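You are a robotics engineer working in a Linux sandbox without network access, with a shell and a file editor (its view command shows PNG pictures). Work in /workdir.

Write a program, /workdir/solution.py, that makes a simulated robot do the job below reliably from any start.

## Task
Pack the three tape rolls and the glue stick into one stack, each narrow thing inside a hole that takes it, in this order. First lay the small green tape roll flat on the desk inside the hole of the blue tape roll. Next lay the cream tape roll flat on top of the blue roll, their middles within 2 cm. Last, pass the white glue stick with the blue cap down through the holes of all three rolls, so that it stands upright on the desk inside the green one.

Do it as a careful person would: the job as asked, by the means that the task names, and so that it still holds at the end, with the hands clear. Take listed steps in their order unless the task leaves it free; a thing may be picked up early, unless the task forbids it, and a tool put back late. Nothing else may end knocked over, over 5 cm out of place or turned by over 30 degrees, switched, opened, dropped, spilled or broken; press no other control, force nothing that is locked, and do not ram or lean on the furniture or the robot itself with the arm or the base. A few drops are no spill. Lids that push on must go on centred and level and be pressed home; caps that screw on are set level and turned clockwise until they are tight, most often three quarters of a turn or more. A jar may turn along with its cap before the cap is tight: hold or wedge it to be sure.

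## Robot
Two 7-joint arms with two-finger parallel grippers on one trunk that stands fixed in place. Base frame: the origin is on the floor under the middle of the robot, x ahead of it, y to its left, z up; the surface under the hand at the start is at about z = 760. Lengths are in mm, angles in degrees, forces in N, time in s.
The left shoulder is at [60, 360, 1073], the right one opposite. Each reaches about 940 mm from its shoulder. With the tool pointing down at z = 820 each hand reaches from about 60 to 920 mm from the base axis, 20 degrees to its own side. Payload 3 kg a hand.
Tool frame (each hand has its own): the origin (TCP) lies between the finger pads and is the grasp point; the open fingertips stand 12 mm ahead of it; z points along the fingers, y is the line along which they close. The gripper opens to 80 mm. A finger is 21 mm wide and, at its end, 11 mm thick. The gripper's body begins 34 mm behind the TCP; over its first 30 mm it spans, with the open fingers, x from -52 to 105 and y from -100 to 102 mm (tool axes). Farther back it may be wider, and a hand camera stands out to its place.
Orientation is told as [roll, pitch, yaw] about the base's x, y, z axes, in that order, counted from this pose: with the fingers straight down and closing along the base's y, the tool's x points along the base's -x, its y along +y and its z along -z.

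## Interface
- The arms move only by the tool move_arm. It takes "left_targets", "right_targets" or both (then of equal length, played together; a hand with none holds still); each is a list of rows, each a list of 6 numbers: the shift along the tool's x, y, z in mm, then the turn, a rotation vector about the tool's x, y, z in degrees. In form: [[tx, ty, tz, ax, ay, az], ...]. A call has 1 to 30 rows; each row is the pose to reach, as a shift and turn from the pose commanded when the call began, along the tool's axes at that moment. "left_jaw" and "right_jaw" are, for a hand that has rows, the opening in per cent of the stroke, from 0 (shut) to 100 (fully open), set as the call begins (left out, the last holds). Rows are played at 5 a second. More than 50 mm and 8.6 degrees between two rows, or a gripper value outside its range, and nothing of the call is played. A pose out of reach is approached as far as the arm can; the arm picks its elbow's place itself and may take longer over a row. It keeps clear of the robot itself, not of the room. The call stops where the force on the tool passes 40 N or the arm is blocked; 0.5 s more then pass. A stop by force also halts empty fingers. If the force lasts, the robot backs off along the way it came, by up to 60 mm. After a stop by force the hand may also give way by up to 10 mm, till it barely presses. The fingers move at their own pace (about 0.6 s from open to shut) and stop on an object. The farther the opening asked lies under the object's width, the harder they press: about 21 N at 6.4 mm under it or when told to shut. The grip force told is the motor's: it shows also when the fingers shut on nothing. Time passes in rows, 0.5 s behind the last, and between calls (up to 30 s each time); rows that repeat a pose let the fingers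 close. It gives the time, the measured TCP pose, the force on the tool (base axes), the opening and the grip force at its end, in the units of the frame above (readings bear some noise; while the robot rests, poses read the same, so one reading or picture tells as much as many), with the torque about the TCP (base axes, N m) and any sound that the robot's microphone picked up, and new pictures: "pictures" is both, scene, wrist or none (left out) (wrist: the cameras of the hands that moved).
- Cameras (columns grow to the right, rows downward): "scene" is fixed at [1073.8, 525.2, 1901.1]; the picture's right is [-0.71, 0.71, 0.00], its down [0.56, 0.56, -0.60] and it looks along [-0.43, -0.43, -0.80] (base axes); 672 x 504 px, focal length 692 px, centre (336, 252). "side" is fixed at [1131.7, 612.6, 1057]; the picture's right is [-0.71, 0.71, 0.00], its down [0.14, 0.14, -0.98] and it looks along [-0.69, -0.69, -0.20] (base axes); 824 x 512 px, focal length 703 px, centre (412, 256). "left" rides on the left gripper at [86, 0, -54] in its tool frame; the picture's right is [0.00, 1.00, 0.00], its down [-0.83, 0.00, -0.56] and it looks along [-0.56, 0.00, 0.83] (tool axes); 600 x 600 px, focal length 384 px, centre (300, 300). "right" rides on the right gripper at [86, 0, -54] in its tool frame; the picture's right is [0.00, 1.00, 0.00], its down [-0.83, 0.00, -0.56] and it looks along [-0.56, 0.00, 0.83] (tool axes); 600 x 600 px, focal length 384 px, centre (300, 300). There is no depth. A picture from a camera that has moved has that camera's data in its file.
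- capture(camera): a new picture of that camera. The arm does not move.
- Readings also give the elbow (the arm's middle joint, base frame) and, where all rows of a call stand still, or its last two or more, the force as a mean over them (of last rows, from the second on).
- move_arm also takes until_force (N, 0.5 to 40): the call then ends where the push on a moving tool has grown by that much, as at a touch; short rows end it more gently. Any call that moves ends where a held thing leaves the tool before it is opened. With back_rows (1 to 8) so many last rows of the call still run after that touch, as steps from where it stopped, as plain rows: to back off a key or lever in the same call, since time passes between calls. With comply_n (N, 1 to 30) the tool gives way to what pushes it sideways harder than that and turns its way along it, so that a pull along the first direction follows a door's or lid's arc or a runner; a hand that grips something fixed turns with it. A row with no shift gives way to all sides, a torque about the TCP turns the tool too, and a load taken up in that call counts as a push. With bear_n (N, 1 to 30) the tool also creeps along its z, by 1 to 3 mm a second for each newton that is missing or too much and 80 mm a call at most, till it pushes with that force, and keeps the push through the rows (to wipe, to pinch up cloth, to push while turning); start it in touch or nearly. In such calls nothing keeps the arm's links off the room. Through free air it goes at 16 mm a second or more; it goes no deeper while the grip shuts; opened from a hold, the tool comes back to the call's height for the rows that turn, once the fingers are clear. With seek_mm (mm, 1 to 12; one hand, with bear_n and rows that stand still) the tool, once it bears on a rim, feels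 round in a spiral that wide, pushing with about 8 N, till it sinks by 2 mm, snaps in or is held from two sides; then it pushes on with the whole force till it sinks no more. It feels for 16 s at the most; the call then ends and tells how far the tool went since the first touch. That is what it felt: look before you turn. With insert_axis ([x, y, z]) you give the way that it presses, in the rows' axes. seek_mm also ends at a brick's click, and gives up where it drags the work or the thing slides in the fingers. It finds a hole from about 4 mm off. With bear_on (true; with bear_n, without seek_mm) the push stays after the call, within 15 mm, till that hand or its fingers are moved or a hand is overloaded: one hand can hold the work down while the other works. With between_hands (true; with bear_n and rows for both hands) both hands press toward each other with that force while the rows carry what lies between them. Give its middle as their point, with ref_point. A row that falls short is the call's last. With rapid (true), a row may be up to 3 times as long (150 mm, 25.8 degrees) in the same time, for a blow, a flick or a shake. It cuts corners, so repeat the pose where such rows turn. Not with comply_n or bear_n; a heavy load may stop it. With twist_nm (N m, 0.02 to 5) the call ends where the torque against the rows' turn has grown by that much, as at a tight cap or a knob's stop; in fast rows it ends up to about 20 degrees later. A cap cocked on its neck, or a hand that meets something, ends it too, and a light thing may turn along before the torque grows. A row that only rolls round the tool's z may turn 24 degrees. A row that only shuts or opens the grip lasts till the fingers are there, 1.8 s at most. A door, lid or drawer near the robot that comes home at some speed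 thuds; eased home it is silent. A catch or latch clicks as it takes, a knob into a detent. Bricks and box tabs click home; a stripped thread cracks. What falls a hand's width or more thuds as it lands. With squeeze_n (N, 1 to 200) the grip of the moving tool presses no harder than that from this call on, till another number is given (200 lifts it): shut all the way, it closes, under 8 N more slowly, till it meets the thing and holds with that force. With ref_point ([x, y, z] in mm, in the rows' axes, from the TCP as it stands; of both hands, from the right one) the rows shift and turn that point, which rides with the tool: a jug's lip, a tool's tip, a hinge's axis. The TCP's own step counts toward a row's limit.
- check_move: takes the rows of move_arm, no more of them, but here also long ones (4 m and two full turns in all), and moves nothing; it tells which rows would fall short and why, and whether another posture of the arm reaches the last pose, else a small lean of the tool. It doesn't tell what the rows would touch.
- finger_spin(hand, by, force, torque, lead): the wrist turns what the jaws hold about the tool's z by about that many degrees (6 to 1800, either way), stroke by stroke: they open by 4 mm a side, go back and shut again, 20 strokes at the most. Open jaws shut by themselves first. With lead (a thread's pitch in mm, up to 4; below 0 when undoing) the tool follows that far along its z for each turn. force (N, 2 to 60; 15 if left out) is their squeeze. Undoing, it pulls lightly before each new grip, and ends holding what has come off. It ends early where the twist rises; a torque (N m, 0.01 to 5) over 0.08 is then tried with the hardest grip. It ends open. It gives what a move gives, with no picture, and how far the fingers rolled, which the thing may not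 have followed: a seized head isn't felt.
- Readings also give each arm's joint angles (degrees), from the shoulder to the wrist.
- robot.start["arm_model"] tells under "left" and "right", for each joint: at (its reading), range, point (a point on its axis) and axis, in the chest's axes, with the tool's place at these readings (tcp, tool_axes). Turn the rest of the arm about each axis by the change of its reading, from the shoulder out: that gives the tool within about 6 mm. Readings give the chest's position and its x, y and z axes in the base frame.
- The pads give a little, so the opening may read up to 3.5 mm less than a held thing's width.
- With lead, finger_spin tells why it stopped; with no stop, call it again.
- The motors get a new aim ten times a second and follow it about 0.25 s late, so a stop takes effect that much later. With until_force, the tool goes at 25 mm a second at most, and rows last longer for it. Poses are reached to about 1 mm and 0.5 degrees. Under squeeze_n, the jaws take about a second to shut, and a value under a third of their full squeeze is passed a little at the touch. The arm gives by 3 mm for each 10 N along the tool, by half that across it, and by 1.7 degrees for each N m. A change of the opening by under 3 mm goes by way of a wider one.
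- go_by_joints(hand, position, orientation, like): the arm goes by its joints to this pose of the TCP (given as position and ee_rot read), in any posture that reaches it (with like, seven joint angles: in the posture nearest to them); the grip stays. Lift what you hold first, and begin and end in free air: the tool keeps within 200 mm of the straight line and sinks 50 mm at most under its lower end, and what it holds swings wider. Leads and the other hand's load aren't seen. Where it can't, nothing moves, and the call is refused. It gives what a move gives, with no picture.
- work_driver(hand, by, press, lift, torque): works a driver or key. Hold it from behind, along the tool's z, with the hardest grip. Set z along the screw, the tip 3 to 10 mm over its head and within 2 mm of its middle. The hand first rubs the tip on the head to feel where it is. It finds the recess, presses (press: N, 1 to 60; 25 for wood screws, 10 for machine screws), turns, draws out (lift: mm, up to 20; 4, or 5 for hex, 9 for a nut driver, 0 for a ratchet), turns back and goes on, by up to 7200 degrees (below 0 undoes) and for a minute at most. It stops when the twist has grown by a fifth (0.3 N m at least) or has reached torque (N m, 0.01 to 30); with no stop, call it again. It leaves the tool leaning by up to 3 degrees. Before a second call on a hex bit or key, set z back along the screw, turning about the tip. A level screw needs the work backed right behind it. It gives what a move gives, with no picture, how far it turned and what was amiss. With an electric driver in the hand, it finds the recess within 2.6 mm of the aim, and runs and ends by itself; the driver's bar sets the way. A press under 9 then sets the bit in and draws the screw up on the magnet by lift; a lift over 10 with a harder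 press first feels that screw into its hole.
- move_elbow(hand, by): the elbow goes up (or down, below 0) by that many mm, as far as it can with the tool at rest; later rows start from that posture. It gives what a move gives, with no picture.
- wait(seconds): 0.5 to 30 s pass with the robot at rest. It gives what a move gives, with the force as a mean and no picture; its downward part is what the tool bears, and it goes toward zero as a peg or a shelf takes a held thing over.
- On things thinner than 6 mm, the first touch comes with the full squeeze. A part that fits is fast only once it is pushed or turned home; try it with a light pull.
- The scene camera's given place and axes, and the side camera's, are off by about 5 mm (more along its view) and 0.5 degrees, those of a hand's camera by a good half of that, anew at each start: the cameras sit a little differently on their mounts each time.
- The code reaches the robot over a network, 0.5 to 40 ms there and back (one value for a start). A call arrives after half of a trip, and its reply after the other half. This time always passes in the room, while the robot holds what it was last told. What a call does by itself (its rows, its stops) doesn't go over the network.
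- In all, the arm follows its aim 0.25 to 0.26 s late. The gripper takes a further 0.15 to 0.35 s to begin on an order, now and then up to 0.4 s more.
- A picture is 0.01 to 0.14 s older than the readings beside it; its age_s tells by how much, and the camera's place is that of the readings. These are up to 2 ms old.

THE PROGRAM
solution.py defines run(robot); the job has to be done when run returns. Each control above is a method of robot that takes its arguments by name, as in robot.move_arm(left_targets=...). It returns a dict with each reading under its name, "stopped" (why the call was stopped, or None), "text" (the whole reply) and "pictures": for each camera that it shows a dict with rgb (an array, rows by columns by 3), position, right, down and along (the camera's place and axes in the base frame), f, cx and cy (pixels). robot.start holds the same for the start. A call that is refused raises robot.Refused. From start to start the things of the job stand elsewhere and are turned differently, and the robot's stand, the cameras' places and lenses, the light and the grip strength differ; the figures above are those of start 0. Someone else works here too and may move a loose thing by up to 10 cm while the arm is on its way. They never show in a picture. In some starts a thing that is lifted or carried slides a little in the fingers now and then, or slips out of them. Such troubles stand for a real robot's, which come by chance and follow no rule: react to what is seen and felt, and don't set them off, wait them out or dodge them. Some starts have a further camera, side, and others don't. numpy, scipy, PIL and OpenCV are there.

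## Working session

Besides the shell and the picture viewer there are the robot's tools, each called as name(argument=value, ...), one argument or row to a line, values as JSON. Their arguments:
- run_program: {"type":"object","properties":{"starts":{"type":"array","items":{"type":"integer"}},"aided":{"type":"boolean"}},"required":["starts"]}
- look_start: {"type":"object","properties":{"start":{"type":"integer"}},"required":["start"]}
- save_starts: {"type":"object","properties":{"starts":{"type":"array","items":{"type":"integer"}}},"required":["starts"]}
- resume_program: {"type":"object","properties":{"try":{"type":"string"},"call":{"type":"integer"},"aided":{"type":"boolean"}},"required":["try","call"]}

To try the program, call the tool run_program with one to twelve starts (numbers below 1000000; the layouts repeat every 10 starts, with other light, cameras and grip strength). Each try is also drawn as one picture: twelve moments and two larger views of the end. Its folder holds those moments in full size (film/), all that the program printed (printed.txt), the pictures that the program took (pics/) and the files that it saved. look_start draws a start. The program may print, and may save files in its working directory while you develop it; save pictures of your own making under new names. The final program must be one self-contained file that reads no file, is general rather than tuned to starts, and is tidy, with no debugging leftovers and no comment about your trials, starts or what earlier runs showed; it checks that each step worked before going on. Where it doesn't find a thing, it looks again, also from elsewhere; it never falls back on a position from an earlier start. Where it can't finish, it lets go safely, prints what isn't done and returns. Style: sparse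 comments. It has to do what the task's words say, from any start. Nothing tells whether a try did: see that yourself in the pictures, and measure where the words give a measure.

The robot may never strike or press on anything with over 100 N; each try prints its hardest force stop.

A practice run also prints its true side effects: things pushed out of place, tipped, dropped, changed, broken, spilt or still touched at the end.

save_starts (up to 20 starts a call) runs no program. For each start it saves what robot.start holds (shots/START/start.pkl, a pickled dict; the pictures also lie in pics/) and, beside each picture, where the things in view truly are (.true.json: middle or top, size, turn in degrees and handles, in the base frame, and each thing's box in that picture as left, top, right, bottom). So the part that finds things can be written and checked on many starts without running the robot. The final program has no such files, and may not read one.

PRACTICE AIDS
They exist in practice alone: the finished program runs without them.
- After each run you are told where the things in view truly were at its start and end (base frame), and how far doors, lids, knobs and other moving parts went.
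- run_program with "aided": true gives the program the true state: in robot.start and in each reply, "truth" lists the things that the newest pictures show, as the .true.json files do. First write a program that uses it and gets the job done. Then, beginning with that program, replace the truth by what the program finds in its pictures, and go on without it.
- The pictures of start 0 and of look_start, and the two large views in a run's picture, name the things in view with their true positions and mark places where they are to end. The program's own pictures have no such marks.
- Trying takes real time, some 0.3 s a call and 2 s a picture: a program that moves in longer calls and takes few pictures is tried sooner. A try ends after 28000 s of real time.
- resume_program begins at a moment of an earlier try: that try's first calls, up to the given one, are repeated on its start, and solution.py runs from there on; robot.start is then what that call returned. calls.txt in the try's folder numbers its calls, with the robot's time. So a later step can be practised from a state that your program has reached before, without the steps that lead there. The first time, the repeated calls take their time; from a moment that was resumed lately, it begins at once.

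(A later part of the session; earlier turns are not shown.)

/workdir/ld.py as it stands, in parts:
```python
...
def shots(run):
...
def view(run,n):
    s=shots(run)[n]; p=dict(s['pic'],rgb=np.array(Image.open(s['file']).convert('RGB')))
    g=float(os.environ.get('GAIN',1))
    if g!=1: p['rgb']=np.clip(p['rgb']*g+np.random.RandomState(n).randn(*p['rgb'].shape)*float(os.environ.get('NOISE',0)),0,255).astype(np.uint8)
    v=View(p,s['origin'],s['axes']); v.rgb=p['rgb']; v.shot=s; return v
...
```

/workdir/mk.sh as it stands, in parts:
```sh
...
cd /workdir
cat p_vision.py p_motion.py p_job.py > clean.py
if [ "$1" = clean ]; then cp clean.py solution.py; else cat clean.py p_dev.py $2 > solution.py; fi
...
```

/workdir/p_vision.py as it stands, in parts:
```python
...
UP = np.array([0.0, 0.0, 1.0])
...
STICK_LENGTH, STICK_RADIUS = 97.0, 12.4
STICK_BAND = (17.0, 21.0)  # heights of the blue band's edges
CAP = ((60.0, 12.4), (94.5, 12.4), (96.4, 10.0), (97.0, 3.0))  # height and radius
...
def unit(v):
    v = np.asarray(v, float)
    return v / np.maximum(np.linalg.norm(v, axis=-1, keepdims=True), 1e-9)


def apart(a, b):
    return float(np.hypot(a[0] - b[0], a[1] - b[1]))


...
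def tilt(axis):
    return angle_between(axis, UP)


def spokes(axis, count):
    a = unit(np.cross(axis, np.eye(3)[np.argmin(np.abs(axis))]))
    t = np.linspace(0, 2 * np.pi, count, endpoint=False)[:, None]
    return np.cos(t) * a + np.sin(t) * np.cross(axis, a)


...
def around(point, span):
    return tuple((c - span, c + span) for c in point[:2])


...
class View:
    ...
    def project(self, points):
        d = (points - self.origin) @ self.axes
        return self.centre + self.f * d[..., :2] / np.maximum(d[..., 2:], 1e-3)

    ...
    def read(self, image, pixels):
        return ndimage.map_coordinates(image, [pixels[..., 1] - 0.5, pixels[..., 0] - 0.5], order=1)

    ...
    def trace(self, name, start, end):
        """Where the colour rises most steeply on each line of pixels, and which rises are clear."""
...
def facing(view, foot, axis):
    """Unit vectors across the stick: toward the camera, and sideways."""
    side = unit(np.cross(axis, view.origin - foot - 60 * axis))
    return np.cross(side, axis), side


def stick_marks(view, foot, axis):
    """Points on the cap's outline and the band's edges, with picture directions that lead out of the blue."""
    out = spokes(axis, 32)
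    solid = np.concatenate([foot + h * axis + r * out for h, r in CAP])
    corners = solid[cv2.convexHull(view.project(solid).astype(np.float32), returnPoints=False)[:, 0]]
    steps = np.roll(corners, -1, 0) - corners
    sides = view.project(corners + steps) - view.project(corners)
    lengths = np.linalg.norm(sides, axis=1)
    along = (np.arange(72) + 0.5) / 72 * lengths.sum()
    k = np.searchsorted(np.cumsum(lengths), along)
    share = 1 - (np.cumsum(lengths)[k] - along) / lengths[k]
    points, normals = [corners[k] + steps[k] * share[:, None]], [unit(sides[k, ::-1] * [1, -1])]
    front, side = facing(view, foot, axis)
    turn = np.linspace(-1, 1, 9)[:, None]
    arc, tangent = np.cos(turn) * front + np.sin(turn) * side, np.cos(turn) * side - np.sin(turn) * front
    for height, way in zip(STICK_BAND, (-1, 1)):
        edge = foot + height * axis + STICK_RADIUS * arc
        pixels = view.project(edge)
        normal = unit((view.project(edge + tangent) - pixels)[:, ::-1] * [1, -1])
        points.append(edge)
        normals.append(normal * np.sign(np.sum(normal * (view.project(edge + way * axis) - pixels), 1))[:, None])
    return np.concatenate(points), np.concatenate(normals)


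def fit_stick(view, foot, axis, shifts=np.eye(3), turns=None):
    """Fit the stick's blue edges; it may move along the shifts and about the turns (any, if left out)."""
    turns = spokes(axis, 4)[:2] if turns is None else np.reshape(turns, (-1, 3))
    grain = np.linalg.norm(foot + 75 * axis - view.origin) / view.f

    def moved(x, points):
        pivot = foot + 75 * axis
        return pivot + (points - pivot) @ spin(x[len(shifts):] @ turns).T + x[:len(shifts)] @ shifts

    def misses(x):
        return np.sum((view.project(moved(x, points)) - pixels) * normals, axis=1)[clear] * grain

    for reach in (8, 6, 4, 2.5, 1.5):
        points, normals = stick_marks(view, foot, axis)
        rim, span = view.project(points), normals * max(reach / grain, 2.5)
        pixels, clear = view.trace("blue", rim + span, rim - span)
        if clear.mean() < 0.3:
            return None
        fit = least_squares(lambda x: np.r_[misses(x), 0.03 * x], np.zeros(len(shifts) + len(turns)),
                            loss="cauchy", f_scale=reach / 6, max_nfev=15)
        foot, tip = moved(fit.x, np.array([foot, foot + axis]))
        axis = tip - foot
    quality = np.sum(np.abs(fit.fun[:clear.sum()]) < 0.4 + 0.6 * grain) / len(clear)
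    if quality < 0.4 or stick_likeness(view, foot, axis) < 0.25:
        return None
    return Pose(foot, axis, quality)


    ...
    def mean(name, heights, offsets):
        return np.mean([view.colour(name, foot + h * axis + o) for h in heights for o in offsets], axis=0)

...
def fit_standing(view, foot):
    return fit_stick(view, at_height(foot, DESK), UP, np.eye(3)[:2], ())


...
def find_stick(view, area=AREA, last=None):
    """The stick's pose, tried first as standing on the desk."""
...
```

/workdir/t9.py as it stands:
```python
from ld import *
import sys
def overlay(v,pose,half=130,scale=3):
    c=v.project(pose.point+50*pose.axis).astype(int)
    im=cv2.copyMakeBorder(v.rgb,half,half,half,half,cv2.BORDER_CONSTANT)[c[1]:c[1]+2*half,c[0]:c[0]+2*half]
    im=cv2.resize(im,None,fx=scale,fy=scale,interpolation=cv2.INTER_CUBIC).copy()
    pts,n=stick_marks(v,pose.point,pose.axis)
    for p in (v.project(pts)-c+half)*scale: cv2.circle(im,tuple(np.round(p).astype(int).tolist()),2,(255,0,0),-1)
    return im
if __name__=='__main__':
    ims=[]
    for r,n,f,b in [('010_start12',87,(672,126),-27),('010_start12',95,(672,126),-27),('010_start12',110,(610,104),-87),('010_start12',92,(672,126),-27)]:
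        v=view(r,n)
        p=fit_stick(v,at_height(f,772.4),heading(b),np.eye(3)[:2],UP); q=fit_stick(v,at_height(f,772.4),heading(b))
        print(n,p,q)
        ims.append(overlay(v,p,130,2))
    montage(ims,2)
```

View /workdir/pics/a.png

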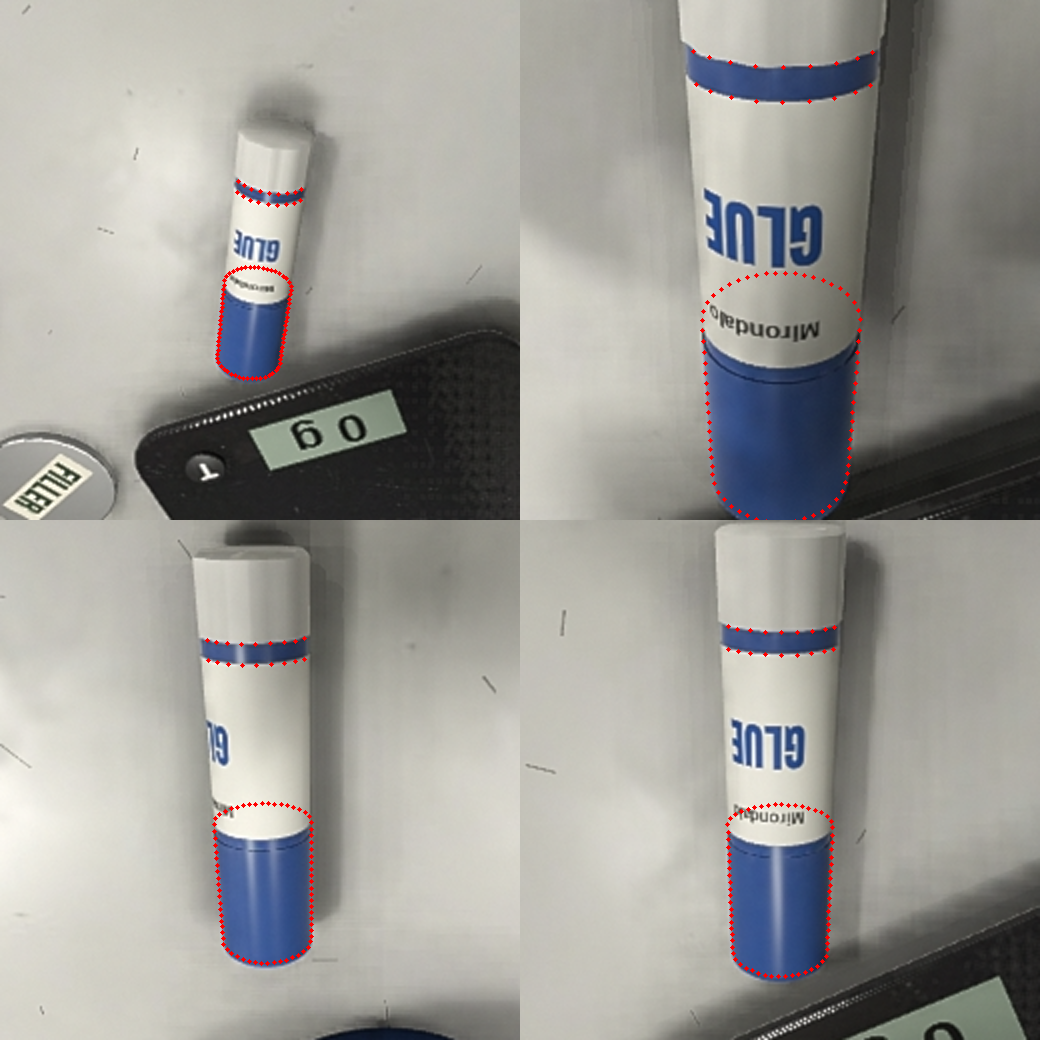

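```bash
cd /workdir && cp p_vision.py old/p_vision_c.py && cp p_job.py old/p_job_c.py && python3 - <<'E'
s=open('p_vision.py').read()
a=s.index('def stick_marks'); b=s.index('def fit_stick')
new='''def stick_marks(view, foot, axis):
    """Points on the edges of the cap and the band, with picture directions that lead out of the blue."""
    out = spokes(axis, 32)
    solid = np.concatenate([foot + h * axis + r * out for h, r in CAP])
    hull = cv2.convexHull(view.project(solid).astype(np.float32), returnPoints=False)[:, 0]
    corners, steps = solid[hull], solid[np.roll(hull, -1)] - solid[hull]
    sides = view.project(corners + steps) - view.project(corners)
    lengths = np.linalg.norm(sides, axis=1) * (np.maximum(hull, np.roll(hull, -1)) >= len(out))
    along = (np.arange(56) + 0.5) / 56 * lengths.sum()
    k = np.searchsorted(np.cumsum(lengths), along)
    share = 1 - (np.cumsum(lengths)[k] - along) / lengths[k]
    points, normals = [corners[k] + steps[k] * share[:, None]], [unit(sides[k, ::-1] * [1, -1])]
    front, side = facing(view, foot, axis)
    for height, way, count in (STICK_BAND[0], -1, 9), (STICK_BAND[1], 1, 9), (CAP[0][0], -1, 16):
        turn = np.linspace(-1, 1, count)[:, None]
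        edge = foot + height * axis + STICK_RADIUS * (np.cos(turn) * front + np.sin(turn) * side)
        pixels = view.project(edge)
        normal = unit((view.project(edge + np.cos(turn) * side - np.sin(turn) * front) - pixels)[:, ::-1] * [1, -1])
        points.append(edge)
        normals.append(normal * np.sign(np.sum(normal * (view.project(edge + way * axis) - pixels), 1))[:, None])
    return np.concatenate(points), np.concatenate(normals)


'''
open('p_vision.py','w').write(s[:a]+new+s[b:])
E
python3 t9.py; cat t5.py t6.py t3.py | head -120
```

```text
87 Pose(point=array([672.33621813, 125.95357406, 772.4       ]), axis=array([ 0.88716839, -0.46144582,  0.        ]), quality=np.float64(0.8)) Pose(point=array([681.69403583, 122.73744792, 752.52569951]), axis=array([ 0.87217387, -0.47231641,  0.12739685]), quality=np.float64(0.9777777777777777))
95 Pose(point=array([672.34700995, 125.77899743, 772.4       ]), axis=array([ 0.88401233, -0.46746358,  0.        ]), quality=np.float64(0.8)) Pose(point=array([673.1380481 , 125.39221277, 769.93635804]), axis=array([ 0.88333189, -0.46720237,  0.03803574]), quality=np.float64(0.9777777777777777))
110 Pose(point=array([609.47755476, 103.95870716, 772.4       ]), axis=array([ 0.04645257, -0.9989205 ,  0.        ]), quality=np.float64(0.8555555555555555)) Pose(point=array([609.15768345, 102.87280508, 768.14437939]), axis=array([ 0.05221103, -0.99697847,  0.05751461]), quality=np.float64(0.9666666666666667))
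92 Pose(point=array([672.15945386, 125.88448474, 772.4       ]), axis=array([ 0.88461135, -0.46632903,  0.        ]), quality=np.float64(0.8333333333333334)) Pose(point=array([672.80670512, 125.40471067, 769.15010356]), axis=array([ 0.88469947, -0.46331854,  0.05140787]), quality=np.float64(0.8444444444444444))
from ld import *
import p_vision as V, sys
if len(sys.argv)>1: exec(sys.argv[1],V.__dict__)
runs=['007_start0']+[f'008_start{k}' for k in (1,2,3,4,5)]
R={}; Q=[]; ims=[]
for r in runs:
    cnt=0
    for n,s in shots(r).items():
        t=[x for x in s['truth'] or [] if x['name']=='glue stick']
        if not t or not s['cal'] or t[0]['tilt']>1 or n>260: continue
        c=np.array(t[0]['centre'],float); 
        if apart(c,s['now'][0])>30: continue
        v=view(r,n); held=s['load']=='stick'
        p=fit_stick(v,c-UP*48.5,UP) if held else fit_standing(v,c)
        if not p: print('none',r,n); continue
        Q.append((held,p.quality))
        pts,nr=stick_marks(v,p.point,p.axis); grain=np.linalg.norm(p.point+75*p.axis-v.origin)/v.f
        rim=v.project(pts); pix,clear=v.trace('blue',rim+nr*6,rim-nr*6)
        res=np.sum((pix-rim)*nr,1)*grain; h=(pts-p.point)@p.axis
        for k,m in dict(bandlo=np.arange(90)//9==8,bandhi=np.arange(90)//9==9,capbot=(np.arange(90)<72)&(h<60.5),side=(h>61)&(h<94),top=h>94).items():
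            if (m&clear).any(): R.setdefault((held,k),[]).append((np.median(res[m&clear]),clear[m].mean(),np.std(res[m&clear])))
        R.setdefault((held,'z'),[]).append((p.point[2]+48.5-c[2],apart(p.point+48.5*p.axis,c),tilt(p.axis)))
        if not held and cnt<1:
            cnt+=1; im=cv2.resize(v.rgb,None,fx=3,fy=3,interpolation=cv2.INTER_CUBIC)
            for a,b,cl in zip(rim,pix,clear):
                cv2.circle(im,tuple((a*3).astype(int)),1,(255,255,0),-1)
                if cl: cv2.circle(im,tuple((b*3).astype(int)),1,(255,0,0),-1)
            m=(rim.mean(0)*3).astype(int); ims.append(im[m[1]-300:m[1]+200,m[0]-110:m[0]+110])
for k in sorted(R): print(k,len(R[k]),np.round(np.median(R[k],0),2))
Q=np.array(Q); print([np.round(np.percentile(Q[Q[:,0]==h,1],[0,10,50]),2) for h in (0,1)])
montage(ims,6)
from ld import *
import clean as C, time
r='008_start4'
for n in (178,181,184,212):
    v=view(r,n); st=C.Stance(*v.shot['now']); hold=Pose(np.array([48.6,0.6,57.2]),unit([-0.726,-0.006,-0.687]),1)
    t=time.time(); p=find_held(v,'stick',C.to_base(st,hold),st.point,C.frame(st)[:,1])
    tr=[x for x in v.shot['truth'] if x['name']=='glue stick'][0]
    print(n,p and ((p.point+48.5*p.axis).round(1),round(tilt(p.axis),1),round(p.quality,2)),tr['centre'],tr['tilt'],round(time.time()-t,2))
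# false positives of the stick
fp=[]
for r in ['007_start0']+[f'008_start{k}' for k in (1,2,3,4,5)]:
    for n,s in list(shots(r).items())[:26:2]:
        if s['load']=='stick': continue
        v=view(r,n); tr=[x for x in s['truth'] if x['name']=='glue stick']
        t=time.time(); p=find_stick(v,around(s['now'][0],250)); t=time.time()-t
        if p and not(tr and np.linalg.norm(p.point+48*p.axis-tr[0]['centre'])<15): print('FP',r,n,(p.point+48*p.axis).round(),round(tilt(p.axis)),round(p.quality,2),tr and tr[0]['centre'],round(t,1))
import pickle,time,json,sys,numpy as np
from p_vision import *
def truth(s):
    T={}
    for c in ('scene','side','left','right'):
        try: th=json.load(open(f'shots/{s}/pics/000_{c}.true.json'))['things']
        except FileNotFoundError: continue
        for t in th:
            if t['name']=='masking tape': T['blue' if t['yaw']==-90 else 'cream']=t['centre']
            if t['name']=='insulating tape': T['green']=t['centre']
            if t['name']=='glue stick': T['stick']=t['centre']
    return T
if __name__=='__main__':
  stat={}
  for s in range(int(sys.argv[1]),int(sys.argv[2])):
    d=pickle.load(open(f'shots/{s}/start.pkl','rb'));T=truth(s)
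    for c in ('scene','left','right'):
        v=View(d['pictures'][c])
        for n in T:
            if n=='stick': f=find_standing(v); pts=np.array(T[n])+[[0,0,-40],[0,0,50]]; r=0
            else:
                f=find_roll(v,n); r=f and f.point[2]; pts=np.array(T[n])+[0,0,12]+spokes(UP,8)*ROLLS[n].core
            vis=v.shows(v.project(pts)).mean()
            e=f and apart(f.point,T[n])
            k='miss' if f is None else 'ok' if e<(45 if c=='scene' else 12) else 'FALSE'
            if k=='miss' and vis<1: k='out'
            stat.setdefault((c=='scene',n,k),[]).append(f.quality if f else 0)
            if k in('FALSE','miss'): print(s,c,n,k,T[n],f and (f.point.round(),round(f.quality,2),round(r,2)))
  for k in sorted(stat): print(k,len(stat[k]),np.round(np.percentile(stat[k],[0,10,50,100]),2))
```

View /workdir/pics/a.png

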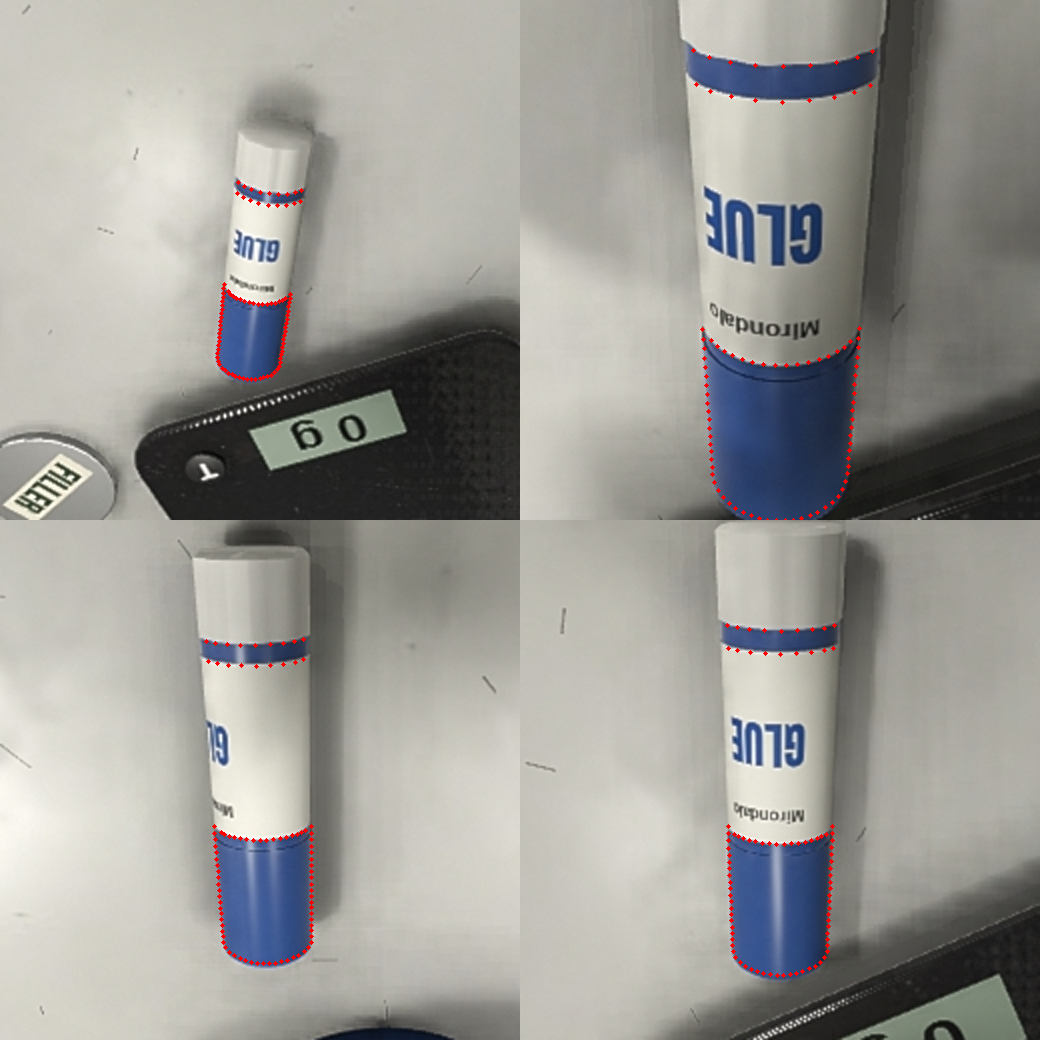

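```bash
cd /workdir && cat > t10.py <<'E'
from ld import *
import p_vision as V, sys, pickle
cases=[]
runs=['007_start0']+[f'008_start{k}' for k in (1,2,3,4,5)]+[f'009_start{k}' for k in (4,6,7,8,9)]+[f'010_start{k}' for k in (10,11,12,13,16)]
for r in runs:
    k=0
    for n,s in shots(r).items():
        t=[x for x in s['truth'] or [] if x['name']=='glue stick']
        if not t or not s['cal'] or s['load'] or n>200: continue
        c=np.array(t[0]['centre'],float)
        if apart(c,s['now'][0])>60: continue
        if r=='010_start12' and n>116: continue
        v=view(r,n)
        if t[0]['tilt']<1 and k<2:
            p=fit_standing(v,c); k+=1
        elif t[0]['tilt']>88 and c[2]<775:
            p=find_stick(v,around(c,100))
            if not p or tilt(p.axis)<89.9: print('no',r,n,p); continue
        else: continue
        if p: cases.append((v,p))
print(len(cases),sum(tilt(p.axis)>80 for v,p in cases))
def ev():
    R={}
    for v,p in cases:
        ly=tilt(p.axis)>80
        p=fit_stick(v,p.point,p.axis,np.eye(3)[:2],UP if ly else ())
        f=fit_stick(v,p.point,p.axis)
        pts,nr=stick_marks(v,p.point,p.axis); grain=np.linalg.norm(p.point+75*p.axis-v.origin)/v.f
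        rim=v.project(pts); pix,clear=v.trace('blue',rim+nr*6,rim-nr*6)
        res=np.sum((pix-rim)*nr,1)*grain; h=(pts-p.point)@p.axis; i=np.arange(90)
        for k,m in dict(bandlo=(i>=56)&(i<65),bandhi=(i>=65)&(i<74),capbot=i>=74,side=(i<56)&(h<94),top=(i<56)&(h>94)).items():
            if (m&clear).any(): R.setdefault((ly,k),[]).append((np.median(res[m&clear]),clear[m].mean(),np.std(res[m&clear])))
        R.setdefault((ly,'q,dz,dtilt'),[]).append((p.quality,(f.point+75*f.axis-p.point-75*p.axis)[2],tilt(f.axis)-tilt(p.axis)))
    for k in sorted(R): print(k,len(R[k]),np.round(np.median(R[k],0),2))
for code in ['pass']+sys.argv[1:]:
    exec(code,V.__dict__); print(code); ev()
E
python3 t10.py "CAP=((60,12.4),(95.5,12.4),(97.0,10.5),(97.3,3))" "CAP=((60,12.4),(96,12.4),(97.0,11),(97.3,3))"
```

```text
67 35
pass
(False, 'bandhi') 32 [0.05 0.83 0.15]
(False, 'bandlo') 32 [0.14 0.89 0.07]
(False, 'capbot') 32 [-0.04  1.    0.1 ]
(False, 'q,dz,dtilt') 32 [ 0.97 -0.46  0.76]
(False, 'side') 32 [-0.13  1.    0.15]
(False, 'top') 32 [-0.05  1.    0.15]
(True, 'bandhi') 35 [-0.67  1.    0.1 ]
(True, 'bandlo') 35 [-0.05  1.    0.1 ]
(True, 'capbot') 35 [-0.    1.    0.09]
(True, 'q,dz,dtilt') 35 [ 0.94  0.17 -1.56]
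(True, 'side') 35 [-0.23  1.    0.15]
(True, 'top') 35 [0.5  1.   0.36]
CAP=((60,12.4),(95.5,12.4),(97.0,10.5),(97.3,3))
(False, 'bandhi') 32 [0.14 0.89 0.14]
(False, 'bandlo') 32 [0.05 0.89 0.07]
(False, 'capbot') 32 [-0.07  1.    0.09]
(False, 'q,dz,dtilt') 32 [ 0.76 -2.01  0.7 ]
(False, 'side') 32 [-0.13  1.    0.13]
(False, 'top') 32 [-0.74  1.    0.17]
(True, 'bandhi') 35 [-0.58  1.    0.1 ]
(True, 'bandlo') 35 [-0.08  1.    0.11]
(True, 'capbot') 35 [-0.1  1.   0.1]
(True, 'q,dz,dtilt') 35 [ 0.97 -0.33  0.44]
(True, 'side') 35 [-0.23  1.    0.14]
(True, 'top') 35 [-0.11  1.    0.26]
CAP=((60,12.4),(96,12.4),(97.0,11),(97.3,3))
(False, 'bandhi') 32 [0.13 0.89 0.14]
(False, 'bandlo') 32 [0.05 0.89 0.07]
(False, 'capbot') 32 [-0.05  1.    0.09]
(False, 'q,dz,dtilt') 32 [ 0.72 -2.86  0.66]
(False, 'side') 32 [-0.13  1.    0.14]
(False, 'top') 32 [-1.1   1.    0.29]
(True, 'bandhi') 35 [-0.53  1.    0.1 ]
(True, 'bandlo') 35 [-0.1   1.    0.11]
(True, 'capbot') 35 [-0.1   1.    0.11]
(True, 'q,dz,dtilt') 35 [ 0.96 -0.35  1.17]
(True, 'side') 35 [-0.23  1.    0.14]
(True, 'top') 35 [-0.3   1.    0.26]
```

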